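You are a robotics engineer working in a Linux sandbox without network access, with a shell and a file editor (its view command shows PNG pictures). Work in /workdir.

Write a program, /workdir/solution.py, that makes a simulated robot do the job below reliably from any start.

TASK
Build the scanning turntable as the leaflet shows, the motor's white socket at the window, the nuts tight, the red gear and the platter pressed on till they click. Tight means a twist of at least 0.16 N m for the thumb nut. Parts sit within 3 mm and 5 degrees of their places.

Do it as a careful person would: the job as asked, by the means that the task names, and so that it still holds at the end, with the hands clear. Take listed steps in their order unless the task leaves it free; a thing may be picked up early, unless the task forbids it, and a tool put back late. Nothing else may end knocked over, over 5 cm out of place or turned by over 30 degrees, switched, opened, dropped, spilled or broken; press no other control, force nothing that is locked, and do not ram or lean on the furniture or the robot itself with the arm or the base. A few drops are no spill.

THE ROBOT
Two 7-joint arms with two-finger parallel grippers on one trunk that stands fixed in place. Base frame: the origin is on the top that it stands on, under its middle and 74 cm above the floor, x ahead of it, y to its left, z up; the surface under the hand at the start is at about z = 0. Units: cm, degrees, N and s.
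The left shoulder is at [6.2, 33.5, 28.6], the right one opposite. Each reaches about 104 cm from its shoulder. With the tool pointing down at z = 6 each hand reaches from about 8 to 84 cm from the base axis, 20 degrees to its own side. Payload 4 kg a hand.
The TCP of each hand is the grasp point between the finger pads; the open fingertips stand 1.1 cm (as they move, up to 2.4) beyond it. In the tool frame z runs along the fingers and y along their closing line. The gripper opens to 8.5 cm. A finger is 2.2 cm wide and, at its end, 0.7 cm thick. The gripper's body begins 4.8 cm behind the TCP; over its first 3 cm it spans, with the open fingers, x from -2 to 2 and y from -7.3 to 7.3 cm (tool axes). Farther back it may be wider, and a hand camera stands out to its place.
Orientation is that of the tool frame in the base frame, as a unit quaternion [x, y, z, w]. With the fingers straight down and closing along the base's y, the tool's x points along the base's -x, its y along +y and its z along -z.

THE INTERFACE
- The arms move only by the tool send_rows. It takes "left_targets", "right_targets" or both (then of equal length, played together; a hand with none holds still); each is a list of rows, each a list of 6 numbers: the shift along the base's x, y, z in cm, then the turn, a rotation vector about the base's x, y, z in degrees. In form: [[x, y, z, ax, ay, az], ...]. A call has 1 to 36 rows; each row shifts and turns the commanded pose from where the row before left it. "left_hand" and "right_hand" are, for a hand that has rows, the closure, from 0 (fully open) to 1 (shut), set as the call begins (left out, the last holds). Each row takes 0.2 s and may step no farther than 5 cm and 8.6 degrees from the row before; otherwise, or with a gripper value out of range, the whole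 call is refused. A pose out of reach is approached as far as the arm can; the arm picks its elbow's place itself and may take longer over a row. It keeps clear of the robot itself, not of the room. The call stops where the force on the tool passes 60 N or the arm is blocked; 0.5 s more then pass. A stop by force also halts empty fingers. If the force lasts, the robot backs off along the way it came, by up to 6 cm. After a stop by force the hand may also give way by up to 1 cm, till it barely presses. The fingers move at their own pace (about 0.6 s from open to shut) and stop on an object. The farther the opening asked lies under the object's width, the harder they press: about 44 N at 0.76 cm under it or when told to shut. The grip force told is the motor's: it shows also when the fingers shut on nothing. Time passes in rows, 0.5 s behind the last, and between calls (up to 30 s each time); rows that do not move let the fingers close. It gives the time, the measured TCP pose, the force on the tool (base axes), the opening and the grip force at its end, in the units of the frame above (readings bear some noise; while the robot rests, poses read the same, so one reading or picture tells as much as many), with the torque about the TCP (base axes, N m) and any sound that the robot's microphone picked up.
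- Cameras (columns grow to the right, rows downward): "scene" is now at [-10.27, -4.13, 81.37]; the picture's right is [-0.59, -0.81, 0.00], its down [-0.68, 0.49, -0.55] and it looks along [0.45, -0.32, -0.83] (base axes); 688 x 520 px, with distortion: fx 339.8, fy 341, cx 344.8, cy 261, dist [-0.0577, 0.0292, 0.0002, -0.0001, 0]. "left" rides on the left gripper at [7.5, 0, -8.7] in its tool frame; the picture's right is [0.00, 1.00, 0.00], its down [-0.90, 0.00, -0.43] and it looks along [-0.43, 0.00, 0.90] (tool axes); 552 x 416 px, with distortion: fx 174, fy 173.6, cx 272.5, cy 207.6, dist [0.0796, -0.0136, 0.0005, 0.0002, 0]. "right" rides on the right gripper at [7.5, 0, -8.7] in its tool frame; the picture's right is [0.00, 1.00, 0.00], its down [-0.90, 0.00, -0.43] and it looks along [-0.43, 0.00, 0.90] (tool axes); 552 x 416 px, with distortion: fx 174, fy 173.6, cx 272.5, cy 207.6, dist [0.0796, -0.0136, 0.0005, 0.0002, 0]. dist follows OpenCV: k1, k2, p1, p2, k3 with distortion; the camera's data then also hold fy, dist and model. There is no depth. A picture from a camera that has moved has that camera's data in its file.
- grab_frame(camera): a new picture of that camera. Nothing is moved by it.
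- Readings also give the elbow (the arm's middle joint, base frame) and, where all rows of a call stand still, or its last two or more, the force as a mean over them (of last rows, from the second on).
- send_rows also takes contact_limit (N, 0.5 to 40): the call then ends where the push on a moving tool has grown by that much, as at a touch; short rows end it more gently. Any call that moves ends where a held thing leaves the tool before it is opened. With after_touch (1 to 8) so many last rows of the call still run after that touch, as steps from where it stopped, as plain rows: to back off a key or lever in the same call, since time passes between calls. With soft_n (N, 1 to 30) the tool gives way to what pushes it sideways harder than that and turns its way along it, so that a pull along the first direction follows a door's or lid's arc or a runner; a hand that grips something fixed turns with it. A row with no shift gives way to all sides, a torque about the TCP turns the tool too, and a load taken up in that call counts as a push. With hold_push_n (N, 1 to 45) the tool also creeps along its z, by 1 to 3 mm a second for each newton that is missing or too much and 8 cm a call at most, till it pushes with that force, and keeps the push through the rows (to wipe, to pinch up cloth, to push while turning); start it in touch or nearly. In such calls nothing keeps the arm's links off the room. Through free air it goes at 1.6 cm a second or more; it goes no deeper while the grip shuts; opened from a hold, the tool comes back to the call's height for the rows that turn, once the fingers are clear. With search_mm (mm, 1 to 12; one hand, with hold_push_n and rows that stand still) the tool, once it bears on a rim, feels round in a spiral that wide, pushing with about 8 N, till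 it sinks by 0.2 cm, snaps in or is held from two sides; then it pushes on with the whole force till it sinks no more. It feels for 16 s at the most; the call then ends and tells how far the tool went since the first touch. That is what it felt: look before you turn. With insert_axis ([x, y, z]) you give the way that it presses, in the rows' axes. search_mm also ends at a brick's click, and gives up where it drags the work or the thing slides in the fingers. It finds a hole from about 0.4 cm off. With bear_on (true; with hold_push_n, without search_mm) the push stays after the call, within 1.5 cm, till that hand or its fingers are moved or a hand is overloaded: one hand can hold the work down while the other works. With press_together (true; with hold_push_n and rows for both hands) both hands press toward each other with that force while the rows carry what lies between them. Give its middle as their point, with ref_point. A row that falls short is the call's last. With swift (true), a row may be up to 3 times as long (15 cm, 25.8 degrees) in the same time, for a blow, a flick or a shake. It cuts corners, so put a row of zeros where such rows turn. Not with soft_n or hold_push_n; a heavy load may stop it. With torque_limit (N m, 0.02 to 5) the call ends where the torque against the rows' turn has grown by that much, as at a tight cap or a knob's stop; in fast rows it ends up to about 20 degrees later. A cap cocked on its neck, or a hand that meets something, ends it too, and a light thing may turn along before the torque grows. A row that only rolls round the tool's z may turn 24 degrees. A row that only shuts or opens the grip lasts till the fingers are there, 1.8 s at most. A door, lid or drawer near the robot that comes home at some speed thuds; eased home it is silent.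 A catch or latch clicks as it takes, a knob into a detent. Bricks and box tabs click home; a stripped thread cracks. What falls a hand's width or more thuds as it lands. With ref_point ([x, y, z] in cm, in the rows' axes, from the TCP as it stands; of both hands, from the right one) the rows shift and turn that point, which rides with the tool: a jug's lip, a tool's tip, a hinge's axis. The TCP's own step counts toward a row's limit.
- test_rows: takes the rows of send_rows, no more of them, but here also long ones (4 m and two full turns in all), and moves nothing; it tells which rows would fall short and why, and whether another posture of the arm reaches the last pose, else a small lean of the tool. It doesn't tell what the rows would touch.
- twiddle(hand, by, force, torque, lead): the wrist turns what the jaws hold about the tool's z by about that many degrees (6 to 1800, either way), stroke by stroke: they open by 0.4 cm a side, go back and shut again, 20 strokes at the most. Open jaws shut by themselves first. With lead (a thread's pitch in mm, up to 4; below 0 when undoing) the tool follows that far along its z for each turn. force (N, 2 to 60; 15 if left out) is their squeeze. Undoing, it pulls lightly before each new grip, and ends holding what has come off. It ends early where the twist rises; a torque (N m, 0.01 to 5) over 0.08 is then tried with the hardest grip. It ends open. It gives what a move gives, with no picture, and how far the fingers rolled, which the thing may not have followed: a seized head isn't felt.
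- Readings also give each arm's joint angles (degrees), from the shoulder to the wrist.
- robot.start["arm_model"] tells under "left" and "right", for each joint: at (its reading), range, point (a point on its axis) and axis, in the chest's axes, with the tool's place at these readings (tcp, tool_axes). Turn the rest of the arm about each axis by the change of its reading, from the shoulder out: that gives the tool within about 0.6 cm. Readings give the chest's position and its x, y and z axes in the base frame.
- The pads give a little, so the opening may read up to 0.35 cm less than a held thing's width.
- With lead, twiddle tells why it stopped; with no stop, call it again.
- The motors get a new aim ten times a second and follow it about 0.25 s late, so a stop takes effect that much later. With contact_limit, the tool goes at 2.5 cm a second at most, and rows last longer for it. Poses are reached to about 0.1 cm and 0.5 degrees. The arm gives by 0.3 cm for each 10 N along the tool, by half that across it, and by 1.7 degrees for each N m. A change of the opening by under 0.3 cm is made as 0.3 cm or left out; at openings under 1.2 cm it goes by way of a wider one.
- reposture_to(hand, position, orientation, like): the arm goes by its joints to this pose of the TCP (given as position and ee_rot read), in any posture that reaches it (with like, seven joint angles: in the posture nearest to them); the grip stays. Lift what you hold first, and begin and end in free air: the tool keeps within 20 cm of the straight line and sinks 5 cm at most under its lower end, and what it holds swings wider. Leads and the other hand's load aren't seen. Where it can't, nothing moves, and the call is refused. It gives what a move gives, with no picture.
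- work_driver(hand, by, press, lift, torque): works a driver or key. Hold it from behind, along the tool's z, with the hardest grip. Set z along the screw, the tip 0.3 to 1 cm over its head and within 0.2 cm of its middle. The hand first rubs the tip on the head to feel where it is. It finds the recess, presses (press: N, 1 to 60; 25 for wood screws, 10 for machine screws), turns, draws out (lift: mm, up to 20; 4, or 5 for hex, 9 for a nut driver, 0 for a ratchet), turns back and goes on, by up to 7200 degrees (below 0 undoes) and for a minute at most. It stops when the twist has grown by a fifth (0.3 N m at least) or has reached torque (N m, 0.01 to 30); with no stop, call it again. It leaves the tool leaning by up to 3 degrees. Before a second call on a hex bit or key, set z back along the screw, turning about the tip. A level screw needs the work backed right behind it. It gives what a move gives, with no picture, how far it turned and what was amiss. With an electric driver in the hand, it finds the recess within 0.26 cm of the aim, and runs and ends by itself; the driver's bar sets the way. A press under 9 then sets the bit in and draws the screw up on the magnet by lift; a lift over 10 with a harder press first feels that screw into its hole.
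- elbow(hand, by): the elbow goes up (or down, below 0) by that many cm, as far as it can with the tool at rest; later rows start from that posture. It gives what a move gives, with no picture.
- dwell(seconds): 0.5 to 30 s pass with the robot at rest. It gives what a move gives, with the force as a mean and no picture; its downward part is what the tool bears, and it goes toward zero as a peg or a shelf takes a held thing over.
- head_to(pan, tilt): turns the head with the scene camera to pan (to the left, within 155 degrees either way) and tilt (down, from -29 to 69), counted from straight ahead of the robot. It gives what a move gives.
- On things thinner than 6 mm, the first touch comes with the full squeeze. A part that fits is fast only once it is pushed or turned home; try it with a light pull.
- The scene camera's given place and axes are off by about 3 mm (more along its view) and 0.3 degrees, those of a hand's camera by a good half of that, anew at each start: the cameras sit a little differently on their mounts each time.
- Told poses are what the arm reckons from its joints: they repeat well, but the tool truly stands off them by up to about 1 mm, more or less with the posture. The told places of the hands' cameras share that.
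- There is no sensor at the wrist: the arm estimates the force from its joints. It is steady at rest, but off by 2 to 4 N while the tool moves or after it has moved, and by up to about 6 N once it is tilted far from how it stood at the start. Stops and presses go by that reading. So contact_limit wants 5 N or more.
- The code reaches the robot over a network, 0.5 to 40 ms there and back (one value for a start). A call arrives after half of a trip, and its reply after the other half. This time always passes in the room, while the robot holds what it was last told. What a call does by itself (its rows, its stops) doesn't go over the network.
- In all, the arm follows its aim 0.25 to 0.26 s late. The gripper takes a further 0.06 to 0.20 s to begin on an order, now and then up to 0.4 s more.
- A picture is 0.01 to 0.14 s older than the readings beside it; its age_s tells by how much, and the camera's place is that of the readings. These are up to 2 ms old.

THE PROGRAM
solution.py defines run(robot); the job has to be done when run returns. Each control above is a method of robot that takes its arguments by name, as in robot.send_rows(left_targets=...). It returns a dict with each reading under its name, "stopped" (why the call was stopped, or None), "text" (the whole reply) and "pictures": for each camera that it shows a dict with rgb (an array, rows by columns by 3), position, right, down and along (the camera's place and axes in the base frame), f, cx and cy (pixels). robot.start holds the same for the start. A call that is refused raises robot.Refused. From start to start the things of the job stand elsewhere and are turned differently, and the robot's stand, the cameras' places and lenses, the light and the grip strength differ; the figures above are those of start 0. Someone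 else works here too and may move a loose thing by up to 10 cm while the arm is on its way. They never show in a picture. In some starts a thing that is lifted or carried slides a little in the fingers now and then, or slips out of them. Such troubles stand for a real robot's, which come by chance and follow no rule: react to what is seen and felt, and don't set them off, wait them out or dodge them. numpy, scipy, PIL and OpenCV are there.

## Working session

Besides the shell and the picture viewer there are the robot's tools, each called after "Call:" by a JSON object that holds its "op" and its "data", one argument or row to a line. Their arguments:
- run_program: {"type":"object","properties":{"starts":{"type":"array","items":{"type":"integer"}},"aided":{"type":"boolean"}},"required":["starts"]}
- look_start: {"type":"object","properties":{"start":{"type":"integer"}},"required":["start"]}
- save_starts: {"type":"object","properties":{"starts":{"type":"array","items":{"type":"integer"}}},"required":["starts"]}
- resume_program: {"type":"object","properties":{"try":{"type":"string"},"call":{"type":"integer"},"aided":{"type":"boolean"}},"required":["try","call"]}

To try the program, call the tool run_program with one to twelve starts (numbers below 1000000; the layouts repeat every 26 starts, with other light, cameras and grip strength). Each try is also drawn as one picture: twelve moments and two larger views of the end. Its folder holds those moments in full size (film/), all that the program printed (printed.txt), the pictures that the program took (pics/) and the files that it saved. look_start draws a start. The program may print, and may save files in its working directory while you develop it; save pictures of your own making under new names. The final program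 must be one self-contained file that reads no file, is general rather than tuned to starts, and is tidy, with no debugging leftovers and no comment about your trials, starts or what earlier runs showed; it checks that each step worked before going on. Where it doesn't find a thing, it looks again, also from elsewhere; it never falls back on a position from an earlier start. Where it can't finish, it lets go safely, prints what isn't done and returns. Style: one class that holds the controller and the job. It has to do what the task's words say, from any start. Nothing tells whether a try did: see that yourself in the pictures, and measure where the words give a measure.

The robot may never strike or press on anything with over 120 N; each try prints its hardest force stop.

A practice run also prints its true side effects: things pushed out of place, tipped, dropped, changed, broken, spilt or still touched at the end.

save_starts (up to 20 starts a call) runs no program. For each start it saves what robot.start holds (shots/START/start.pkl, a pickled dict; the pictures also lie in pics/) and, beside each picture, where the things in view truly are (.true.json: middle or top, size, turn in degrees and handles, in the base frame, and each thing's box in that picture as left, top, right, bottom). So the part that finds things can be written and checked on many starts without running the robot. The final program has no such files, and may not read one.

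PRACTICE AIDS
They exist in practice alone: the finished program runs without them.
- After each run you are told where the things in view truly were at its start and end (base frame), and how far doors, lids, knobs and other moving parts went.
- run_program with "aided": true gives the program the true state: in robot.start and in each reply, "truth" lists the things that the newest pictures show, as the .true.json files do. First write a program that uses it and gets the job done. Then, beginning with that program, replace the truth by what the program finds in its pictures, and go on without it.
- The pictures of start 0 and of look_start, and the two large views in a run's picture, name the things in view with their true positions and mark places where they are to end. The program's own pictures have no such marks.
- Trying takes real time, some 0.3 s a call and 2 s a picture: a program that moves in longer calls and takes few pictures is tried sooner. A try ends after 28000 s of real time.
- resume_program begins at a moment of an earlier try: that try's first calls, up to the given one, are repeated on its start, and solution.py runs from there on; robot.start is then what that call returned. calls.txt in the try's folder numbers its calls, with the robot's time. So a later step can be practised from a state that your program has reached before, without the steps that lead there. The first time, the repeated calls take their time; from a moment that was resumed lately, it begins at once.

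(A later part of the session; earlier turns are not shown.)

```bash
cd /workdir/dev; cat p1_geom.py p2_robot.py p3_shapes.py
```

```text
"""Builds the scanning turntable of the leaflet with a two-armed robot."""
from functools import lru_cache
from types import SimpleNamespace

import cv2
import numpy as np
from scipy.ndimage import map_coordinates
from scipy.optimize import least_squares
from scipy.spatial.transform import Rotation

# Lengths are in cm, angles in degrees, forces in N. A pose is a 4 x 4 matrix.

HANDS = ("left", "right")
UP = np.array([0.0, 0.0, 1.0])


# ---------------------------------------------------------------- geometry

def pose(position=(0, 0, 0), rotation=np.eye(3)):
    out = np.eye(4)
    out[:3, :3], out[:3, 3] = rotation, position
    return out


def shift(x=0.0, y=0.0, z=0.0):
    return pose((x, y, z))


def turn(x=0.0, y=0.0, z=0.0):
    """The pose that turns by this rotation vector."""
    return pose(rotation=Rotation.from_rotvec([x, y, z], degrees=True).as_matrix())


def inverse(frame):
    return pose(-frame[:3, :3].T @ frame[:3, 3], frame[:3, :3].T)


def transform(frame, points):
    return np.asarray(points, float) @ frame[:3, :3].T + frame[:3, 3]


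def unit(vectors):
    return vectors / np.maximum(np.linalg.norm(vectors, axis=-1, keepdims=True), 1e-9)


def polar(radius, angle, z=0.0):
    angle = np.radians(angle)
    return np.stack(np.broadcast_arrays(radius * np.cos(angle), radius * np.sin(angle), z), -1)


def bearing(vector):
    return np.degrees(np.arctan2(vector[1], vector[0]))


def wrap(angle, period=360.0):
    return (angle + period / 2) % period - period / 2


def tilt_of(frame):
    return np.degrees(np.arccos(np.clip(frame[2, 2], -1, 1)))


def apart(a, b):
    """The level distance between two poses."""
    return np.linalg.norm(a[:2, 3] - b[:2, 3])


def difference(start, end):
    """The shift and the rotation vector, in base axes, that lead from one pose to another."""
    rotation = Rotation.from_matrix(end[:3, :3] @ start[:3, :3].T)
    return np.r_[end[:3, 3] - start[:3, 3], rotation.as_rotvec(degrees=True)]


def nudged(frame, step):
    """The pose moved by a shift and a rotation vector about its own origin, in base axes."""
    return pose(frame[:3, 3] + step[:3], turn(*step[3:])[:3, :3] @ frame[:3, :3])


def pointing_down(position, heading, lean=0.0):
    """A tool pose with the camera towards the heading; a positive lean lowers the camera."""
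    return shift(*position) @ turn(z=heading) @ turn(x=180) @ turn(y=-lean)


# ---------------------------------------------------------------- pictures

def project(view, points):
    """The pixels at which a view shows these points; far outside if behind the lens."""
    local = transform(inverse(view.pose), points)
    depth = np.maximum(local[..., 2], 1e-3)
    x, y = np.clip(local[..., 0] / depth, -2.2, 2.2), np.clip(local[..., 1] / depth, -1.6, 1.6)
    k1, k2, p1, p2, k3 = view.dist
    r2 = np.minimum(x * x + y * y, 4.5)
    gain = 1 + r2 * (k1 + r2 * (k2 + r2 * k3))
    lens = np.stack([x * gain + 2 * p1 * x * y + p2 * (r2 + 2 * x * x),
                     y * gain + 2 * p2 * x * y + p1 * (r2 + 2 * y * y)], -1)
    return np.where(local[..., 2:] > 0.5, lens * view.focus + view.centre, -99.0)


def sample(image, pixels):
    """The image's values at these pixels, zero outside it."""
    flat = np.float32(pixels).reshape(-1, 2)
    padded = np.resize(flat, (-(-len(flat) // 1024), 1024, 2))
    values = cv2.remap(image, padded, None, cv2.INTER_LINEAR)
    return values.reshape(-1, *image.shape[2:])[:len(flat)].reshape(pixels.shape[:-1] + image.shape[2:])


def grid(frame, half_x, half_y, step):
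    """Points on the frame's x-y plane, rows along its y."""
    xs = np.arange(-round(half_x / step), round(half_x / step) + 1) * step
    ys = np.arange(-round(half_y / step), round(half_y / step) + 1) * step
    return transform(frame, np.stack(np.broadcast_arrays(xs[None], ys[:, None], 0.0), -1))


def ramp(value, low, high):
    """Rises from 0 at low to 1 at high."""
    return np.clip((value - low) / (high - low), 0, 1)


# ---------------------------------------------------------------- the robot's shape

FULL_GAP = 8.52
UPPER_ARM, FOREARM, HAND_LENGTH = 42.1, 31.4, 30.95


def fingertip(gap):
    """How far the fingertips stand beyond the TCP at this opening."""
    return np.sqrt(5.75 ** 2 - ((gap - 1.14) / 2) ** 2) - 3.25


def finger_boxes(gap):
    """Boxes (x0, x1, y0, y1, z0, z1) in the tool frame that enclose the fingers and the palm."""
    tip, pad = fingertip(gap), gap / 2
    steps = [(1.1, 0.8, 2.0, 0.0), (1.15, 1.15, 3.0, 2.0), (1.4, 1.7, 3.8, 3.0),
             (1.4, 2.5, 4.4, 3.8), (2.0, 3.1, tip + 4.8, 4.4)]
    fingers = [(-half, half, *sorted((side * pad, side * (pad + thick))), tip - back, tip - front)
               for half, thick, back, front in steps for side in (-1, 1)]
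    return fingers + [(-2.0, 2.0, -7.3, 7.3, -9.0, -4.8)]


def box_points(box, spacing):
    """Points on the faces of a box."""
    axes = [np.linspace(a, b, int(np.ceil((b - a) / spacing)) + 1) for a, b in np.reshape(box, (3, 2))]
    points = np.stack(np.meshgrid(*axes), -1).reshape(-1, 3)
    return points[(np.isclose(points, box[::2]) | np.isclose(points, box[1::2])).any(1)]


@lru_cache
def hand_points(gap):
    """Points all over the hand, with its camera and the wrist, in the tool frame."""
    *fingers, palm = finger_boxes(gap)
    body = [box_points(box, 2.0) for box in (palm, (5.5, 9.7, -1.8, 1.8, -12.5, -7.6))]
    rings = [polar(radius, np.arange(0, 360, 30), z)
             for radius, z in ((4.2, -7), (4.2, -11), (7.5, -16), (5.5, -22), (6.5, -28), (6.5, -35))]
    return np.vstack([box_points(box, 0.8) for box in fingers] + body + rings)


def heading_of(tool):
    return bearing(tool[:3, 1]) + 90


def arm_joints(shoulder, tools):
    """Where an arm with its elbow up has its elbow and its wrist at these tool poses."""
    wrist = tools[..., :3, 3] - HAND_LENGTH * tools[..., :3, 2]
    length = np.linalg.norm(wrist - shoulder, axis=-1, keepdims=True)
    along = (wrist - shoulder) / length
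    foot = (UPPER_ARM ** 2 - FOREARM ** 2 + length ** 2) / (2 * length)
    rise = unit(UP - along * along[..., 2:]) * np.sqrt(np.maximum(UPPER_ARM ** 2 - foot ** 2, 0))
    return shoulder + along * foot + rise, wrist


def arm_reaches(shoulder, tools):
    """Whether that arm takes these tool poses well inside its joints' ranges."""
    x, y, z, _ = np.moveaxis(tools[..., :3, :], -1, 0)
    elbow, wrist = arm_joints(shoulder, tools)
    length, forearm = np.linalg.norm(wrist - shoulder, axis=-1), unit(wrist - elbow)
    hinge = np.cross(z, forearm)
    bend = np.degrees(np.arccos(np.clip((z * forearm).sum(-1), -1, 1)))
    roll = np.degrees(np.arctan2((hinge * x).sum(-1), (hinge * y).sum(-1)))
    return (length > 25.3) & (length < 72.3) & (bend > 18) & (bend < 110) & (abs(roll) < 145)


def line(start, end):
    """Poses, a row apart, that lead straight from one pose to another."""
    change = difference(start, end)
    count = max(1, int(np.ceil(max(np.linalg.norm(change[:3]) / 3.0, np.linalg.norm(change[3:]) / 8.0))))
    return [nudged(start, change * (index + 1) / count) for index in range(count)]


def sweep(shoulder, start, end):
    """Tool poses, a row apart, that lead round the shoulder from one pose to another."""
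    def split(tool):
        offset, heading = tool[:3, 3] - shoulder, heading_of(tool)
        tilt = Rotation.from_matrix((inverse(pointing_down((0, 0, 0), heading)) @ tool)[:3, :3])
        return np.r_[np.hypot(*offset[:2]), bearing(offset), offset[2],
                     wrap(heading - bearing(offset)), tilt.as_rotvec(degrees=True)]

    first, last = split(start), split(end)
    change = last - first
    length = np.linalg.norm([change[0], np.radians(change[1]) * max(first[0], last[0]), change[2]])
    rotation = np.hypot(change[1] + change[3], np.linalg.norm(change[4:]))
    count = max(1, int(np.ceil(max(length / 4.5, rotation / 8.0))))
    return [pointing_down(shoulder + polar(radius, around, height), around + roll) @ turn(*tilt)
            for radius, around, height, roll, *tilt in np.linspace(first, last, count + 1)[1:]]


def at_height(frame, height):
    return shift(z=height - frame[2, 3]) @ frame


# ---------------------------------------------------------------- the board

BOARD_HALF, BOARD_TOP = np.array([33.8, 14.55]), 1.2


def chroma(rgb):
    """Red over green, green over blue, and brightness, all as logarithms."""
    logs = np.log(rgb + 8)
    return np.stack([logs[..., 0] - logs[..., 1], logs[..., 1] - logs[..., 2], logs.mean(-1)], -1)


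def find_board(view):
    """The board's pose in a view from the head, or None. Its -x end is the one with the blue ring."""
    step, area = 0.5, shift(42, 0, BOARD_TOP)
    points = grid(area, 62, 70, step)
    rgb = sample(view.rgb, project(view, points))
    colour = chroma(rgb)
    warm = np.float32(np.where(rgb.any(-1), np.clip(colour[..., 0], -0.12, 0.18), 0.03))
    patch = grid(np.eye(4), 40, 40, step)
    best = (0, None)
    for yaw in range(0, 180, 2):
        local = transform(turn(z=-yaw), patch)[..., :2]
        beyond = abs(local) - BOARD_HALF
        sides = []
        for axis, sign in ((0, -1), (0, 1), (1, -1), (1, 1)):
            band = (abs(beyond[..., axis]) < 3) & (beyond[..., 1 - axis] < 0) & (sign * local[..., axis] > 0)
            kernel = np.float32(-np.sign(beyond[..., axis]) * band / band.sum() * 2)
            sides.append(cv2.filter2D(warm, -1, kernel - band * np.float32(kernel.sum() / band.sum())))
        score = np.mean(sides, 0) + np.sort(sides, 0)[:2].mean(0)
        if score.max() > best[0]:
            best = (score.max(), shift(*points.reshape(-1, 3)[score.argmax()][:2]) @ turn(z=yaw))
    score, board = best
    if score < 0.12:
        return None
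    local = transform(inverse(board), points)
    blue = (colour[..., 1] < -0.3) & (abs(local[..., :2]) < BOARD_HALF + 3).all(-1)
    if blue.sum() < 20:
        return None
    return board @ turn(z=180 * (local[blue, 0].mean() > 0))


# ---------------------------------------------------------------- shapes

RAY_STEPS = np.linspace(0.3, 3.6, 30)[:, None] ** 2


def prism(outer, low, high, hole=0.0, at=(0, 0, 0), crisp=True):
    """An upright solid. Its outline and its hole are each a radius or an oblong().

    One that isn't crisp, such as a row of teeth, takes up room but shows no edges.
    """
    return SimpleNamespace(outer=outer, hole=hole, low=low, high=high, frame=shift(*at), crisp=crisp)


def bored(outer, low, high, hole):
    """A prism with a hole too narrow to see into."""
    return [prism(outer, low, high, hole), prism(hole + 0.05, low + 0.1, high - 0.1, crisp=False)]


def oblong(half_x, half_y, corner=np.inf):
    """The outline of a rectangle, its corners cut off at this distance from the middle."""
    return half_x, half_y, corner


def outside(outline, x, y):
    """About how far points in a plane lie outside an outline."""
    if np.ndim(outline) == 0:
        return np.hypot(x, y) - outline
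    x, y = abs(x), abs(y)
    return np.maximum(np.maximum(x - outline[0], y - outline[1]), (x + y) / np.sqrt(2) - outline[2])


@lru_cache
def traced(outline):
    """An outline's points, anticlockwise."""
    ways = polar(1, np.arange(720) / 2)
    if np.ndim(outline) == 0:
        return outline * ways
    x, y, _ = abs(ways).T
    return ways / np.max([x / outline[0], y / outline[1], (x + y) / np.sqrt(2) / outline[2]], 0)[:, None]


def placed(frame, shape):
    """The solids of a shape that stands at this pose."""
    return [SimpleNamespace(**{**vars(solid), "frame": frame @ solid.frame}) for solid in shape]


def distance(shape, points):
    """About how far each point is from a shape, a list of solids; below zero inside it."""
    nearest = np.full(points.shape[:-1], np.inf)
    for solid in shape:
        x, y, z = np.moveaxis(transform(inverse(solid.frame), points), -1, 0)
        across = outside(solid.outer, x, y)
        if solid.hole:
            across = np.maximum(across, -outside(solid.hole, x, y))
        nearest = np.minimum(nearest, np.maximum(across, np.maximum(solid.low - z, z - solid.high)))
    return nearest


def rims(solid, spacing):
    """Points on a solid's rims, the edge's direction at each, and a point just outside the wall there."""
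    for outline, side in ((solid.outer, 1), (solid.hole, -1)):
        if outline:
            line = traced(outline)
            run = np.cumsum(np.linalg.norm(line - np.roll(line, 1, 0), axis=1))
            count = int(np.clip(run[-1] / spacing, 16, 240))
            index = np.searchsorted(run, (np.arange(count) + 0.5) * run[-1] / count)
            along = unit(line[(index + 1) % len(line)] - line[index - 1])
            for z, inward in ((solid.low, 1), (solid.high, -1)):
                points = line[index] + z * UP
                yield points, along, points + 0.02 * (side * np.cross(along, UP) + inward * UP)


def flanks(solid, eye, spacing):
    """The same for the two lines where a round solid's wall turns away from the eye."""
    reach = np.hypot(*eye[:2])
    if np.ndim(solid.outer) == 0 and reach > solid.outer:
        heights = np.arange(solid.low + spacing, solid.high - spacing / 2, spacing)
        for side in (-1, 1):
            angle = bearing(eye) + side * np.degrees(np.arccos(solid.outer / reach))
            yield (polar(solid.outer, angle, heights), np.tile(UP, (len(heights), 1)),
                   polar(solid.outer + 0.02, angle, heights))


def edges_seen(shape, view, others=(), spacing=0.2):
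    """The points on a shape's edges that nothing hides from a view, and the edge's direction at each."""
    eye, found = view.pose[:3, 3], []
    for solid in (solid for solid in shape if solid.crisp):
        local_eye = transform(inverse(solid.frame), eye)
        for points, along, beside in (*rims(solid, spacing), *flanks(solid, local_eye, spacing)):
            found.append(np.stack([transform(solid.frame, points), along @ solid.frame[:3, :3].T,
                                   transform(solid.frame, beside)], 1))
    points, along, beside = np.moveaxis(np.concatenate(found), 1, 0)
    seen = ((distance(shape, beside) > 0) & (sample(view.clear, project(view, points)) > 0.99)
            & (abs((unit(eye - points) * along).sum(1)) < 0.95))
    points, along = points[seen], along[seen]
    rays = points[:, None] + unit(eye - points)[:, None] * RAY_STEPS
    seen = distance([*shape, *others], rays).min(1) > -0.01
    return points[seen], along[seen]


# ---------------------------------------------------------------- the kit

POST_ANGLES, POST_CIRCLE = (90, 210, 330), 3.75
POSTS = polar(POST_CIRCLE, POST_ANGLES)

SHAPES = {
    "board": [prism(oblong(*BOARD_HALF), -BOARD_TOP, 0)],
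    "base": [prism(7.5, 0, 5.9, 7.3), prism(7.3, 1.2, 5.4, 6.4), prism(7.3, 0, 1.2),
             prism(oblong(2.45, 2.45), 1.2, 2.7, oblong(2.15, 2.15)),
             *(prism(0.7, 1.2, 4.5, at=post) for post in POSTS),
             *(prism(0.4, 4.5, 8.6, at=post) for post in POSTS),
             *(prism(0.3, 8.6, 8.8, at=post) for post in POSTS)],
    "motor": [prism(oblong(2.11, 2.11, 2.71), 0, 3.8), prism(1.1, 3.8, 4.0), prism(0.25, 4.0, 6.2),
              *(prism(0.2, 3.8, 3.83, at=screw) for screw in polar(2.19, (45, 135, 225, 315)))],
    "sun": [prism(1.75, 0, 1.3, crisp=False), prism(1.0, 1.3, 1.7, crisp=False), *bored(0.8, 1.6, 2.7, 0.25)],
    "spacer": bored(0.7, 0, 1.0, 0.42),
    "bearing": [prism(1.1, 0, 0.7, 0.92), prism(0.92, 0.03, 0.67, 0.6), prism(0.6, 0, 0.7, 0.41)],
    "planet": [prism(2.5, 0, 1.1, 1.94, crisp=False), prism(1.94, 0, 0.7, 1.1), prism(1.94, 0.7, 1.2, 0.76)],
    "ring": [prism(7.1, 0, 2.1, 6.75), prism(6.75, 0, 1.2, 6.35), prism(6.35, 0, 1.1, 5.75, crisp=False)],
    "bridge": [prism(2.1, 0.5, 1.3, 1.15), *(prism(0.6, 0, 0.5, at=post) for post in POSTS),
               *(solid for post in POSTS for solid in placed(shift(*post), bored(1.0, 0.5, 1.3, 0.43))),
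               *(solid for angle in POST_ANGLES
                 for solid in placed(turn(z=angle) @ shift(x=2.45), [prism(oblong(0.7, 0.55), 0.5, 1.3)]))],
    "nut": [*bored(1.2, 0.42, 1.4, 0.4), *bored(0.7, 0, 0.7, 0.4)],
    "platter": [prism(6.75, 0, 2.8), prism(1.1, 2.8, 4.6)],
}
```

```bash
cd /workdir/dev; cat p4_see.py p5_find.py
```

```text
# ---------------------------------------------------------------- seeing

def make_view(picture, tool=None, gap=0.0, mount=np.eye(4)):
    """A picture with its camera, which sits off its told place by mount, and where the fingers hide it."""
    left, _, right = np.linalg.svd(np.transpose([picture[axis] for axis in ("right", "down", "along")]))
    rgb = np.float32(picture["rgb"])
    view = SimpleNamespace(pose=pose(picture["position"], left @ right) @ mount, rgb=rgb,
                           focus=np.array([picture["f"], picture["fy"]]), dist=picture["dist"],
                           centre=np.array([picture["cx"], picture["cy"]]),
                           tones=cv2.GaussianBlur(np.log(rgb + 20), (0, 0), 0.7),
                           clear=np.zeros(rgb.shape[:2], np.float32))
    view.clear[3:-3, 3:-3] = 1
    if tool is not None:
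        for box in finger_boxes(gap):
            hull = cv2.convexHull(np.int32(project(view, transform(tool, box_points(box, 1.0))).round()))
            cv2.fillConvexPoly(view.clear, hull, 0)
        view.clear[300:] = 0
        view.clear = cv2.erode(view.clear, np.ones((3, 3)))
    dx, dy = (cv2.Sobel(view.tones, -1, *order, scale=1 / 8) for order in ((1, 0), (0, 1)))
    energy = (dx * dx + dy * dy).sum(-1)
    scale = np.maximum(energy, 1.5 * cv2.GaussianBlur(energy, (0, 0), 1.5)) + 3 * np.median(energy)
    view.grain = np.stack([(dx * dx - dy * dy).sum(-1), 2 * (dx * dy).sum(-1)], -1) / scale[..., None]
    return view


def normals(view, points, along):
    """Where a view shows points of an edge, and the direction across the edge there."""
    pixels = project(view, points)
    return pixels, unit(project(view, points + 0.01 * along) - pixels)[:, ::-1] * (1, -1)


def support(view, pixels, across):
    """From -1 to 1: how well the picture has an edge at each pixel that is crossed in this direction."""
    x, y = across.T
    return (sample(view.grain, pixels) * np.stack([x * x - y * y, 2 * x * y], -1)).sum(-1)


def nearest_edges(view, pixels, across, width):
    """The picture's edges within this width of the pixels, and a weight for each."""
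    steps = np.arange(-width - 1, width + 1.1, 0.5)
    profile = sample(view.tones, pixels[:, None] + steps[:, None] * across[:, None])
    slope = np.linalg.norm(profile[:, 2:] - profile[:, :-2], axis=-1)
    before, here, after = slope[:, :-2], slope[:, 1:-1], slope[:, 2:]
    peaks = here * (here >= np.maximum(before, after)) / (1 + (steps[2:-2] / width) ** 2)
    best = np.arange(len(pixels)), peaks.argmax(1)
    offset = steps[2:-2][best[1]] + 0.25 * ((after - before) / np.maximum(2 * here - before - after, 1e-6))[best]
    weight = (peaks[best] > 0).astype(float)
    found = pixels + (offset * weight)[:, None] * across
    return found, weight * np.maximum(support(view, found, across), 0)


def refine(shape, frame, views, slack, others=(), widths=(2.5, 1.5, 1.0), mount_slack=np.zeros(6)):
    """Moves a shape till its edges lie on those of the views.

    slack tells how far it may shift along and turn about its own axes, mount_slack the same for the
    camera. Gives the pose, the edges' mean support, and the change of the camera's mount.
    """
    slack = np.r_[slack, mount_slack]
    free = np.eye(12)[slack > 0] * slack

    def moved(values):
        step = values @ free
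        return frame @ shift(*step[:3]) @ turn(*step[3:6]), shift(*step[6:9]) @ turn(*step[9:])

    def misses(values, marks):
        place, mount = moved(values)
        return np.concatenate([
            ((project(view, transform(view.pose @ inverse(view.pose @ mount) @ place, points)) - found)
             * across).sum(1) for view, points, found, across in marks])

    seen = [(view, *edges_seen(shape, seen_from(frame, view), placed(inverse(frame), others))) for view in views]
    seen = [entry for entry in seen if len(entry[1]) > 5]
    values = np.zeros(len(free))
    if not seen:
        return frame, 0.0, np.eye(4)
    for width in (*widths, None):
        place, mount = moved(values)
        marks, weights = [], []
        for view, points, along in seen:
            pixels, across = normals(seen_from(place, view, mount), points, along)
            if width is None:
                weights.append(support(view, pixels, across))
            else:
                found, weight = nearest_edges(view, pixels, across, width)
                marks.append((view, points, found, across))
                weights.append(weight)
        weights = np.concatenate(weights)
        if width is None:
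            return place, weights.mean(), mount
        miss = misses(values, marks)
        slopes = np.stack([misses(values + 1e-3 * unit_step, marks) - miss
                           for unit_step in np.eye(len(free))], 1) * 1e3
        change = np.zeros(len(free))
        for _ in range(5):
            trust = slopes.T * weights / (1 + ((miss + slopes @ change) / (0.3 * width)) ** 2)
            change = -np.linalg.solve(trust @ slopes + np.eye(len(free)), trust @ miss + values)
        values = values + change


def seen_from(frame, view, mount=np.eye(4)):
    """The view with its camera's pose told in this frame."""
    return SimpleNamespace(**{**vars(view), "pose": inverse(frame) @ view.pose @ mount})


# ---------------------------------------------------------------- finding parts

# Each kind's colour beside the board's wood, as ranges of chroma(); the band of its top, as two radii
# and a height, that has this colour; and the support that its edges get where it is well seen.
LOOKS = {
    "base": (((-0.17, 0.0), (-9, -0.12), (-9, -0.3)), (0.0, 7.3, 4.5), 0.5),
    "platter": (((-0.15, -0.02), (-0.4, -0.1), (-0.25, 9)), (0.0, 6.6, 2.8), 0.6),
    "ring": (((-9, -0.3), (-9, -0.4), (-9, 9)), (6.0, 7.1, 1.5), 0.55),
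    "bridge": (((-9, -0.27), (-0.05, 9), (-9, 9)), (1.2, 2.1, 1.3), 0.65),
    "motor": (((-0.15, -0.02), (-0.4, -0.1), (-0.55, 9)), (0.0, 2.3, 3.8), 0.5),
    "sun": (((0.35, 9), (-9, 0.35), (-9, 9)), (0.0, 1.6, 1.7), 0.55),
    "planet": (((-0.12, 0.11), (0.16, 9), (-9, 9)), (0.8, 2.3, 1.0), 0.55),
    "nut": (((-0.12, 0.5), (0.25, 9), (-9, 9)), (0.0, 1.25, 1.0), 0.7),
    "bearing": (((-0.1, 9), (-0.4, -0.07), (-9, 9)), (0.0, 1.1, 1.4), 0.55),
    "spacer": (((-0.15, 0.0), (-0.4, -0.07), (-9, 9)), (0.0, 0.75, 1.3), 0.5),
}
COUNTS = {kind: 3 if kind in ("planet", "nut", "bearing", "spacer") else 1 for kind in LOOKS if kind != "base"}
PEG_HEIGHTS = {"spacer": 1.6, "bearing": 2.0}
REPEATS = {"bridge": 120, "motor": 90}
RIM_POINTS = {kind: np.vstack([transform(solid.frame, points) for solid in shape for points, *_ in rims(solid, 0.3)])
              for kind, shape in SHAPES.items()}
RADII = {kind: np.hypot(*points.T[:2]).max() for kind, points in RIM_POINTS.items()}
HEIGHTS = {kind: points[:, 2].max() for kind, points in RIM_POINTS.items()}


def seen_on(view, points):
    """The colours that a view shows at these points, and a weight that favours a look from above."""
    pixels = project(view, points)
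    steep = np.maximum(unit(view.pose[:3, 3] - points)[..., 2], 0)
    return sample(view.rgb, pixels), sample(view.clear, pixels) * steep ** 12


def wood_colour(views, board):
    samples = [seen_on(view, grid(board, *BOARD_HALF - 1, 1.0)) for view in views]
    return np.median(np.concatenate([chroma(rgb[weight > 0.01]) for rgb, weight in samples]), 0)


def tint(kind, colour):
    """From 0 to 1: how like the kind's these colours are."""
    low, high = np.transpose(LOOKS[kind][0])
    soft = np.array([0.03, 0.05, 0.15])
    return (ramp(colour, low - soft, low + soft) * ramp(colour, high + soft, high - soft)).prod(-1)


def blobs(kind, views, wood, area, half):
    """The places in an area where the kind's colour makes a patch of its size, the clearest first."""
    inner, outer, height = LOOKS[kind][1]
    step, border = min(0.4, outer / 5), outer + 1.2
    points = grid(at_height(area, BOARD_TOP + height), half[0] + border, half[1] + border, step)
    total, weights = 0, 1e-4
    for view in views:
        rgb, weight = seen_on(view, points)
        total, weights = total + weight * tint(kind, chroma(rgb) - wood), weights + weight
    radius = np.linalg.norm(grid(np.eye(4), border, border, step), axis=-1)
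    band, around = (radius >= inner) & (radius <= outer), (radius > outer + 0.4) & (radius < border)
    score = cv2.filter2D(np.float32(total / weights), -1, np.float32(band / band.sum() - around / around.sum()))
    peaks = (score > 0.15) & (score >= cv2.dilate(score, np.ones((2 * round(outer / step) + 1,) * 2)))
    peaks &= (abs(transform(inverse(area), points)[..., :2]) <= half).all(-1)
    order = np.argsort(-score[peaks])
    return list(zip(score[peaks][order], points[peaks][order]))


def align(shape, frame, views, reach, others=()):
    """Shifts a shape level, within reach, to where its edges find most support. Gives that and the pose."""
    shifts = grid(np.eye(4), reach, reach, min(0.25, reach / 6)).reshape(-1, 3)
    total, count = np.zeros(len(shifts)), 1
    for view in views:
        points, along = edges_seen(placed(frame, shape), view, others)
        if len(points):
            points, along = (values[::len(values) // 120 + 1] for values in (points, along))
            across = normals(view, points, along)[1]
            total += support(view, project(view, shifts[:, None] + points), across).sum(1)
            count += len(points)
    return total.max() / count, shift(*shifts[total.argmax()]) @ frame


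def centre_of(kind, frame):
    return transform(frame, HEIGHTS[kind] / 2 * UP)


def lying(kind, place, attitude, floor):
    """The pose of a part that lies on a floor of this height, its middle over a place."""
    frame = shift(*place[:2]) @ attitude @ shift(z=-HEIGHTS[kind] / 2)
    return shift(z=floor - transform(frame, RIM_POINTS[kind])[:, 2].min()) @ frame


def resting_poses(kind, place, board):
    """The ways a part may lie near a place: each a pose, and its slack for refine()."""
    local = transform(inverse(board), place)[:2]
    beyond = abs(local) - BOARD_HALF
    floors = [floor for floor, there in ((BOARD_TOP, beyond.max() < 1), (0, beyond.max() > 0)) if there]
    spins = [turn(z=yaw) for yaw in range(0, REPEATS.get(kind, 1), 8)]
    spin_slack = 5 * (kind in REPEATS)
    flips = (0, 180) if kind in ("nut", "planet") else (0,)
    for floor in floors + ([PEG_HEIGHTS[kind]] if kind in PEG_HEIGHTS else []):
        for attitude in (turn(x=flip) @ spin for flip in flips for spin in spins):
            yield lying(kind, place, attitude, floor), (0.5, 0.5, 0, 0, 0, spin_slack)
    if kind in ("nut", "spacer", "bearing", "planet"):
        for floor in floors:
            for yaw in range(0, 360, 20):
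                yield lying(kind, place, turn(z=yaw) @ turn(x=90), floor), (0.3, 0.02, 0.3, 2, 8, 0)
    for axis in np.flatnonzero((abs(beyond) < RADII[kind]) & (beyond[::-1] < RADII[kind])):
        outward = board[:3, axis] * np.sign(local[axis])
        for tilt in (12, 20, 28, 38) if RADII[kind] < 5 else ():
            for spin in spins:
                attitude = turn(*tilt * np.cross(UP, outward)) @ spin
                yield lying(kind, place, attitude, 0), (0.4, 0.4, 0.3, 6, 6, spin_slack)


def overlap(kind, frame, views, wood, others):
    """From 0 to 1: how well a part's silhouette matches the patches of its colour in the views."""
    size = np.hypot(RADII[kind], HEIGHTS[kind] / 2)
    both, either = 0, 1e-6
    for view in views:
        points = grid(pose(centre_of(kind, frame), view.pose[:3, :3]), 1.2 * size, 1.2 * size, size / 9)
        rays = unit(view.pose[:3, 3] - points)[..., None, :]
        inside = distance(placed(frame, SHAPES[kind]),
                          points[..., None, :] + rays * np.linspace(-1.3, 1.3, 21)[:, None] * size).min(-1) < 0.03
        pixels = project(view, points)
        seen = sample(view.clear, pixels) * (distance(others, points[..., None, :] + rays * RAY_STEPS[12::2]).min(-1) > 0)
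        coloured = tint(kind, chroma(sample(view.rgb, pixels)) - wood)
        both += (seen * np.minimum(inside, coloured)).sum()
        either += (seen * np.maximum(inside, coloured)).sum()
    return both / either


def locate(kind, place, views, wood, board, reach, others):
    """The part of this kind that best fits the views near a place, with a score that is 1 for a good fit."""
    shape, fits = SHAPES[kind], []
    starts = [(*align(shape, frame, views, reach, others), slack)
              for frame, slack in resting_poses(kind, place, board)]
    for _, frame, slack in sorted(starts, key=lambda start: -start[0])[:6]:
        for _ in range(2):
            frame, score, _ = refine(shape, frame, views, slack, others, (2.0, 1.2))
        fits.append(SimpleNamespace(kind=kind, frame=frame, score=score / LOOKS[kind][2],
                                    merit=2 * overlap(kind, frame, views, wood, others) - 0.08 * (slack[2] > 0)))
    return max(fits, key=lambda fit: fit.score + fit.merit)


def best_views(views, place, count):
    return sorted(views, key=lambda view: -seen_on(view, place)[1])[:count]


def solids(parts):
    return [solid for part in parts for solid in placed(part.frame, SHAPES[part.kind])]


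def find_parts(kind, count, views, wood, board, area, half, known):
    """Up to count parts of a kind in an area, other than the known parts, the surest first."""
    found = []
    for colour, place in blobs(kind, views, wood, area, half)[:count + 6]:
        near = [part for part in known if apart(part.frame, shift(*place)) < RADII[part.kind] + RADII[kind] + 4]
        if any(part.kind not in ("ring", "bridge") and apart(part.frame, shift(*place)) < RADII[part.kind]
               for part in near + found) or (len(found) >= count and colour < 0.7 * found[count - 1].colour):
            continue
        part = locate(kind, place, best_views(views, place, 3), wood, board, 0.8 + RADII[kind] / 8,
                      solids(near) + placed(board, SHAPES["board"]))
        part.colour = colour
        if part.score > 0.4 and part.score + colour > 1.05:
            found.append(part)
    return sorted(found, key=lambda part: -part.score - part.colour)[:count]


# Each gear's teeth: their number, a circle that runs through them, and how their colour is mixed.
TEETH = {"sun": (12, 1.45, 1.1, (1, -0.7, -0.7)), "planet": (18, 2.15, 1.05, (0.4, 0.6, -1.2)),
         "ring": (48, 6.05, 1.05, (-1.2, 0, 1))}


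def to_tooth(kind, frame, views, others=()):
    """A gear's pose turned about its axis till a tooth lies along its x, and how clear the teeth are."""
    count, radius, height, mix = TEETH[kind]
    angles = np.arange(0, 360, 30 / count)
    points, wave, size = transform(frame, polar(radius, angles, height)), 0, 1e-6
    others = [*others, *placed(frame, [solid for solid in SHAPES[kind] if solid.crisp])]
    for view in views:
        pixels, rays = project(view, points), unit(view.pose[:3, 3] - points)
        seen = (distance(others, points[:, None] + rays[:, None] * RAY_STEPS).min(1) > 0)
        seen &= sample(view.clear, pixels) > 0.99
        values = sample(view.rgb, pixels) @ mix
        windows = (np.arange(len(angles))[:, None] + np.arange(12)) % len(angles)
        waves = (values * np.exp(1j * np.radians(count * angles)))[windows].sum(1)[seen[windows].all(1)]
        wave, size = wave + waves.sum(), size + abs(waves).sum()
    return frame @ turn(z=np.angle(wave, deg=True) / count), abs(wave) / size


def find_base(assembly, near, views, reach):
    """The pose of the base, with what is mounted in it, within reach of a pose, and its edges' support."""
    walls, inside = assembly[:3], assembly[3:]
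    frame = align(walls[:1], near, views, reach)[1]
    frame = refine(walls, frame, views, (0.5, 0.5, 0, 0, 0, 0))[0]
    for yaws in (range(0, 120, 3), (0, 120, 240)):
        turns = [frame @ turn(z=yaw) for yaw in yaws]
        frame = max(turns, key=lambda way: align(inside, way, views, 0.05, placed(frame, walls))[0])
        frame, score, _ = refine(assembly, frame, views, (0.5, 0.5, 0, 0, 0, 3))
    return frame, score


SOCKET = prism(oblong(0.8, 0.3), 0.3, 1.0, at=(0, -2.42, 0))


def to_socket(frame, views):
    """The motor's pose turned by quarters till its socket is at its -y side, and the lead over the next best."""
    turns = [frame @ turn(z=yaw) for yaw in (0, 90, 180, 270)]
    scores = [align([SOCKET], way, views, 0.1, placed(frame, SHAPES["motor"]))[0] for way in turns]
    return turns[np.argmax(scores)], np.diff(np.sort(scores))[-1]
```

```bash
cd /workdir/dev; cat p6_plan.py; sed -n 1,300p p7_job.py
```

```text
# ---------------------------------------------------------------- holding and seating parts

ANY_WAY = range(0, 180, 15)

# Each kind's width between the pads; the fingertips' height over its foot; the directions, in its own
# frame, that the pads' faces may run in; and how far from its axis they pinch, along and across these.
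GRIPS = {
    "motor": (4.2, 2.6, (90,), (0.6, 0)),
    "sun": (1.6, 1.85, ANY_WAY, (0, 0)),
    "spacer": (1.4, 0.3, ANY_WAY, (0, 0)),
    "bearing": (2.2, 0.2, ANY_WAY, (0, 0)),
    "planet": (4.9, 0.25, range(0, 180, 20), (0, 0)),
    "ring": (0.4, 1.35, range(0, 360, 15), (0, 6.92)),
    "bridge": (4.2, 0.65, POST_ANGLES, (0.7, 0)),
    "nut": (2.4, 0.3, ANY_WAY, (0, 0)),
    "platter": (2.2, 3.1, ANY_WAY, (0, 0)),
}

# In the leaflet's order, as heights of a kind's foot over the base's: where it sits in the end, where
# it may first meet something, below which it has surely entered, and where the hand lets go of it.
# Last, the step by which it may be turned on its seat.
SEATS = {kind: SimpleNamespace(home=home, meets=meets, entered=entered, release=release, step=step)
         for kind, (home, meets, entered, release, step) in {
    "motor": (1.2, 2.7, 1.6, 1.2, 360),
    "sun": (5.2, 7.4, 6.7, 5.3, 15),
    "spacer": (4.5, 8.8, 8.0, 5.0, 15),
    "bearing": (5.5, 8.8, 8.58, 5.5, 15),
    "planet": (5.5, 6.7, 5.85, 5.5, 20),
    "ring": (5.4, 6.7, 5.8, 5.4, 7.5),
    "bridge": (6.2, 8.8, 7.0, 6.2, 120),
    "nut": (7.6, 8.8, 8.55, 8.2, 15),
    "platter": (6.8, 7.9, 7.2, 6.9, 15),
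}.items()}

# What stands round the board, in its frame: the leaflet on its stand, and the screen behind that.
FURNITURE = [*placed(shift(0, 15, -BOARD_TOP) @ turn(x=-29), [prism(oblong(25, 8), -9, 32, at=(0, 8, 0))]),
             prism(oblong(90, 20), -2, 90, at=(0, 72, 0))]
ARM_FOOT = [prism(6.5, 0, 34)]
PEG = [prism(0.45, 0, 1.9)]


def holds(kind, lean, bias):
    """Tool poses, in a part's frame, that grip it; with bias 1 the pads' lower corner is on its axis."""
    width, tips, angles, pinch = GRIPS[kind]
    dip, reach = polar(1.1, 90 - lean)[:2]
    lift = shift(x=-bias * reach * np.sign(lean), z=tips + abs(dip))
    return np.array([turn(z=angle) @ shift(*pinch) @ turn(z=flip) @ lift @ pointing_down((0, 0, 0), 0, lean)
                     @ shift(z=-fingertip(width)) for angle in angles for flip in (0, 180)])


def clearance(tools, points, obstacles):
    """For each tool pose, how far these points, which ride with the tool, stay from the obstacles."""
    tools = np.asarray(tools)
    return distance(obstacles, points @ tools[:, :3, :3].transpose(0, 2, 1) + tools[:, None, :3, 3]).min(1)


def planet_phase(post, sun):
    """The turn, in the base's frame, at which a planet on a post meshes with a sun that is turned so."""
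    return POST_ANGLES[post] + 170 + (POST_ANGLES[post] - sun) * 12 / 18


def ring_phase(planets):
    """The turn at which the ring meshes best with planets that are turned so."""
    angles = np.array(POST_ANGLES)
    return np.angle(np.exp(1j * np.radians(48 * angles - 180 - 18 * (angles - planets))).sum(), deg=True) / 48


# ---------------------------------------------------------------- the job

class TurntableBuilder:
    """Finds the kit's parts with a hand's camera and mounts them one by one.

    A step that goes wrong raises RuntimeError; mount() then looks afresh and tries it again.
    """

    def __init__(self, robot):
        self.robot, self.state = robot, robot.start
        self.hand = "right"
        self.shoulders = {"left": np.array([6.0, 33.0, 28.6]), "right": np.array([6.0, -33.0, 28.6])}
        self.lens = None                  # the camera's told pose in the tool frame
        self.correction = np.eye(4)       # its true pose in the told one
        self.board = self.wood = self.base = None
        self.room, self.pegs = [], []     # solids that stay where they are
        self.loose = []                   # parts that lie about, posed in the robot's frame
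        self.mounted = {}                 # parts by (kind, post), posed in the base's frame
        self.held = None                  # the part in the hand, posed in the tool frame

    # ------------------------------------------------------------ readings and moves

    def reading(self, name):
        return self.state[f"{self.hand}_{name}"]

    def tool(self):
        return pose(self.reading("position"), Rotation.from_quat(self.reading("ee_rot")).as_matrix())

    def send(self, rows, gap=None, **options):
        """Sends rows, and notices when the held part is gone."""
        if gap is not None:
            options[f"{self.hand}_hand"] = float(1 - gap / FULL_GAP)
        for first in range(0, len(rows), 36):
            self.state = self.robot.send_rows(**{f"{self.hand}_targets": np.array(rows[first:first + 36]).tolist()},
                                              **options)
            if self.held and self.reading("finger_gap") < 0.6 * GRIPS[self.held.kind][0]:
                kind, self.held = self.held.kind, None
                raise RuntimeError(f"the {kind} slipped out of the fingers")
            if self.state["stopped"]:
                break

    def follow(self, poses, gap=None, **options):
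        poses = [self.tool(), *poses]
        self.send([difference(before, after) for before, after in zip(poses, poses[1:])], gap, **options)

    def stay(self, count, gap=None, **options):
        self.send(np.zeros((count, 6)), gap, **options)

    def slide(self, target, gap=None, **options):
        self.follow(line(self.tool(), target), gap, **options)

    def settle(self, target):
        """Works off what is left of the way to a pose."""
        for _ in range(3):
            error = difference(self.tool(), target)
            if abs(error[:3]).max() > 0.025 or abs(error[3:]).max() > 0.25:
                self.slide(target)

    def carried_points(self):
        """Points on the hand, open or shut, and on what it holds, in the tool frame."""
        held = [transform(self.held.frame, RIM_POINTS[self.held.kind])] if self.held else []
        return np.vstack([hand_points(0.0), hand_points(FULL_GAP), *held])

    def raised(self, tool, extra=0.0):
        """The tool pose lifted, if need be, till the hand and its load pass over everything on the board."""
        ceiling = BOARD_TOP + (11.4 if ("platter", None) in self.mounted else HEIGHTS["base"])
        lowest = transform(tool, self.carried_points())[:, 2].min()
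        return shift(z=max(0, ceiling + 1.2 + extra - lowest)) @ tool

    def rise(self):
        if self.raised(self.tool())[2, 3] > self.tool()[2, 3] + 0.3:
            self.slide(self.raised(self.tool()))

    def go(self, target, gap=None):
        """Rises, travels above the kit and round the furniture, and comes straight down to a pose."""
        self.rise()
        start, shoulder = self.tool(), self.shoulders[self.hand]
        for extra in range(0, 31, 5):
            lifted, over = self.raised(start, extra), self.raised(target, extra)
            way = sweep(shoulder, lifted, over)
            if clearance(way, self.carried_points(), self.room).min() > 0:
                break
        else:
            raise RuntimeError("there is no free way")
        climb = line(start, lifted) + [lifted] if extra else []
        descent = [over, over] + line(over, target) if over[2, 3] > target[2, 3] + 0.1 else []
        self.follow(climb + way + descent, gap)
        error = difference(self.tool(), target)
        if abs(error[:3]).max() > 1 or abs(error[3:]).max() > 4:
            raise RuntimeError(f"the arm fell short of its aim ({self.state['stopped']})")

    def reposture(self, around):
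        """Brings the arm, by its joints, to an easy posture high above the table."""
        target = at_height(pointing_down(self.shoulders[self.hand] + polar(40, around), around), 41)
        self.slide(at_height(self.tool(), 41))
        self.state = self.robot.reposture_to(
            hand=self.hand, position=target[:3, 3].tolist(), like=[-around, 15, 0, 80, 0, 85, 0],
            orientation=Rotation.from_matrix(target[:3, :3]).as_quat().tolist())

    def park(self):
        """Takes the hand as far from the board as it can without nearing the screen."""
        places = {around: transform(inverse(self.board), self.shoulders[self.hand] + polar(40, around))
                  for around in range(-35, 36, 10)}
        self.reposture(max((around for around in places if places[around][1] < 36),
                           key=lambda around: np.hypot(*places[around][:2])))

    # ------------------------------------------------------------ choosing poses

    def assembly(self):
        return SHAPES["base"] + solids(self.mounted.values())

    def obstacles(self, near, without=None):
        """The solids of the kit round a pose."""
        parts = [part for part in self.loose if part is not without and apart(part.frame, near) < 40]
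        return solids(parts) + self.pegs + placed(self.base, self.assembly())

    def feasible(self, tools):
        """Whether the arm reaches these tool poses with its forearm clear of the furniture."""
        tools = np.asarray(tools)
        elbow, wrist = arm_joints(self.shoulders[self.hand], tools)
        forearm = wrist + np.linspace(0, 1, 6)[:, None, None] * (elbow - wrist)
        return arm_reaches(self.shoulders[self.hand], tools) & (distance(self.room, forearm).min(0) > 6.5)

    def rank(self, tools, gaps, obstacles, costs=0.0):
        """The indices of the tool poses that are in reach and clear at these openings, the best first."""
        tools = np.asarray(tools)
        lifted = np.array([at_height(tool, max(tool[2, 3], 14.5)) for tool in tools])
        usable = np.flatnonzero(self.feasible(tools) & self.feasible(lifted) & (abs(tools[:, 2, 1]) < 0.13))
        if not len(usable):
            return []
        points = np.vstack([hand_points(gap) for gap in gaps])
        floor = placed(self.board, SHAPES["board"] + [prism(200, -9, -BOARD_TOP)])
        room = clearance(tools[usable], points, obstacles + self.room)
        free = (room > 0.15) & (clearance(tools[usable], points, floor) > 0.1)
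        headings = np.array([heading_of(tool) for tool in tools[usable]])
        outward = bearing((tools[usable, :3, 3] - self.shoulders[self.hand]).T)
        cost = (np.broadcast_to(costs, len(tools))[usable] + 2 * np.maximum(0.9 - room, 0)
                + 0.003 * abs(wrap(headings - outward)) + 0.002 * abs(wrap(headings - heading_of(self.tool()))))
        return usable[free][np.argsort(cost[free])].tolist()

    def viewpoint(self, target, offset, height=0.0):
        """A tool pose from which the camera, about this level offset away, sees the target."""
        shoulder, wanted = self.shoulders[self.hand], np.asarray(target) + offset
        outward = unit((wanted - shoulder) * (1, 1, 0))
        tools, costs = [], []
        for lean in (0, 12, -12, -24, -36):
            level = max(height, self.raised(pointing_down((0, 0, 0), 0, lean))[2, 3])
            for roll in range(-120, 121, 15):
                heading = bearing(outward) + roll
                attitude = pointing_down((0, 0, level), heading, lean)
                for back in (0, 2, -2, 4, -4, 7, -7, 10, -10, 14, -14, 20):
                    tools.append(shift(*(wanted - back * outward - (attitude @ self.lens)[:3, 3])[:2]) @ attitude)
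                    costs.append(abs(back) + 0.15 * abs(lean) + 0.01 * abs(roll)
                                 + 0.02 * abs(wrap(heading - heading_of(self.tool()))))
        cameras = np.array(tools) @ self.lens
        x, y, z = (unit(target - cameras[:, :3, 3])[:, None] @ cameras[:, :3, :3])[:, 0].T
        costs = costs + 30 * (ramp(abs(x / z), 0.9, 1.4) + ramp(y / z, -0.8, -1.2) + ramp(y / z, 0.1, 0.5)) + 99 * (z < 0)
        for index in np.argsort(np.where(self.feasible(tools), costs, np.inf))[:200]:
            if clearance([tools[index]], self.carried_points(), self.room)[0] > 1:
                return tools[index]
        raise RuntimeError("there is no place to look from")

    # ------------------------------------------------------------ looking

    def snapshot(self):
        return self.robot.grab_frame(camera=self.hand)["pictures"][self.hand], self.tool(), self.reading("finger_gap")

    def look(self):
        return make_view(*self.snapshot(), self.correction)

    def look_round(self, target, angles, radius=10.0):
        """Views of a point from these directions."""
        views = []
        for angle in angles:
            self.go(self.viewpoint(target, polar(radius, angle)), None if self.held else FULL_GAP)
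            views.append(self.look())
        return views

    def find_bench(self):
        """Finds the board with the head's camera, and so where the furniture stands."""
        self.board = find_board(make_view(self.state["pictures"]["scene"]))
        for pan in (None, 0, -35, 35):
            if self.board is None:
                if pan is None:
                    for self.hand in HANDS:
                        self.slide(at_height(self.tool(), 41))
                else:
                    self.state = self.robot.head_to(pan=pan, tilt=55)
                self.board = find_board(make_view(self.robot.grab_frame(camera="scene")["pictures"]["scene"]))
        if self.board is None:
            raise RuntimeError("the board is not to be seen")
        self.room = placed(self.board, FURNITURE) + [
            solid for shoulder in self.shoulders.values() for solid in placed(shift(*shoulder[:2]), ARM_FOOT)]

    def get_ready(self):
        """Parks the left hand and brings the right one over the board."""
        self.lens = inverse(self.tool()) @ make_view(self.state["pictures"][self.hand]).pose
        self.find_bench()
        self.hand = "left"
        self.park()
        self.hand = "right"
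        self.reposture(bearing(self.board[:3, 3] - self.shoulders[self.hand]) - 20)

    def calibrate(self, shots):
        """Finds the base in a survey's snapshots, and from views all round it how the camera sits."""
        views = [make_view(*shot) for shot in shots]
        for widths in ((6, 4, 2), (3, 2, 1.5)):
            self.board = refine(SHAPES["board"], self.board, views, (1, 1, 0, 0, 0, 2), widths=widths)[0]
        self.wood = wood_colour(views, self.board)
        places = blobs("base", views, self.wood, self.board, BOARD_HALF)
        if not places:
            raise RuntimeError("the base is not to be seen")
        centre = places[0][1]
        outward, views = bearing(centre - self.shoulders[self.hand]), []
        for roll, height in ((-115, 16), (0, 14), (115, 16)):
            self.go(pointing_down((*centre[:2], height), outward + roll), FULL_GAP)
            views.append(make_view(*self.snapshot()))
        self.go(self.viewpoint(centre, 0, 15))
        views.append(make_view(*self.snapshot()))
        base, _ = find_base(SHAPES["base"], shift(*centre[:2], BOARD_TOP), views, 3)
        views += best_views([make_view(*shot) for shot in shots], centre, 2)
        base, score, correction = refine(SHAPES["base"], base, views, (1, 1, 0.02, 0.1, 0.1, 3), (),
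                                         (4, 3, 2, 1.5, 1, 1), (0.2, 0.2, 0.3, 0.2, 0.2, 0.2))
        if score < 0.35:
            raise RuntimeError("the base is not where it was seen")
        self.base, self.correction = shift(*base[:2, 3], BOARD_TOP) @ turn(z=bearing(base[:3, 0])), correction

    def survey(self, wide=False):
        """Looks over the whole board and its surroundings, and finds the base and the parts not yet mounted."""
        xs, ys = ((-36, -22, -7, 7, 22, 36), (-20, -6, 8)) if wide else ((-28, -14, 0, 14, 28), (-13, 3))
        places = [transform(self.board, (x, y, 0)) for row, y in enumerate(ys) for x in xs[::(-1) ** row]]
        shots = []
        for place in places:
            self.go(self.viewpoint(place, 0, 18), FULL_GAP)
            shots.append(self.snapshot())
        if self.base is None:
            self.calibrate(shots)
        views = [make_view(*shot, self.correction) for shot in shots]
        self.track_base(best_views(views, self.base[:3, 3], 4))
        known = [SimpleNamespace(kind="base", frame=self.base)]
        for kind, count in COUNTS.items():
            count -= sum(part.kind == kind for part in self.mounted.values())
            if count:
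                known += find_parts(kind, count, views, self.wood, self.board, self.board @ shift(y=-5),
                                    BOARD_HALF + (14, 9) + 6 * wide, known)
        self.loose = known[1:]
        if not self.pegs:
            self.pegs = [solid for part in self.loose if part.kind in PEG_HEIGHTS and part.frame[2, 3] > BOARD_TOP + 0.2
                         for solid in placed(shift(*part.frame[:2, 3], BOARD_TOP), PEG)]

    def track_base(self, views):
        """Brings the base's pose up to date; looks round for it if it has been moved."""
        load = solids([self.in_hand()]) if self.held else []
        frame = align(self.assembly(), self.base, views, 0.6, load)[1]
        frame, score, _ = refine(self.assembly(), frame, views, (0.5, 0.5, 0, 0, 0, 3), load)
        self.note("base", score=score, moved=difference(self.base, frame)[[0, 1, 5]])
        if score < 0.3:
            views = self.look_round(self.base[:3, 3] + 5 * UP, heading_of(self.tool()) + np.array([0, 120, 240]), 6)
            frame, score = find_base(self.assembly(), self.base, views, 12)
            if score < 0.3:
                raise RuntimeError("the base is not to be seen")
            self.base = frame
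            raise RuntimeError("the base has been moved")
        self.base = frame

    def track_gears(self, views):
        """Brings the turns of the mounted gears up to date."""
        load = solids([self.in_hand()]) if self.held else []
        for part in self.mounted.values():
            if part.kind in TEETH:
                others = placed(self.base, solids(other for other in self.mounted.values() if other is not part))
                frame, clear = to_tooth(part.kind, self.base @ part.frame, views, others + load)
                self.note("teeth", kind=part.kind, clear=clear, turn=difference(self.base @ part.frame, frame)[5])
                if clear > 0.5:
                    part.frame = inverse(self.base) @ frame

    def in_hand(self):
        """The held part, posed in the robot's frame."""
        return SimpleNamespace(kind=self.held.kind, frame=self.tool() @ self.held.frame)

    def track_held(self, view):
        """Brings the held part's pose in the fingers up to date."""
        kind = self.held.kind
        pinch = shift(z=fingertip(GRIPS[kind][0]) - 0.5)
        shape = placed(inverse(pinch) @ self.held.frame, SHAPES[kind])
        start = align(shape, self.tool() @ pinch, [view], 0.3)[1]
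        frame, score, _ = refine(shape, start, [view], (0.3, 0.1, 0, 1, 2, 1) if kind == "ring" else (0.3, 0.1, 0, 0, 1, 0))
        moved = inverse(self.tool() @ pinch) @ frame
        self.note("held", kind=kind, score=score, moved=difference(np.eye(4), moved))
        if score > 0.4 * LOOKS[kind][2]:
            self.held.frame = pinch @ moved @ inverse(pinch) @ self.held.frame

    def inspect(self, part):
        """Looks at a loose part from all sides and brings its pose up to date."""
        centre = centre_of(part.kind, part.frame)
        if part.kind == "motor":
            views = self.look_round(centre, bearing(part.frame[:3, 0]) + np.arange(4) * 90, 9)
        else:
```

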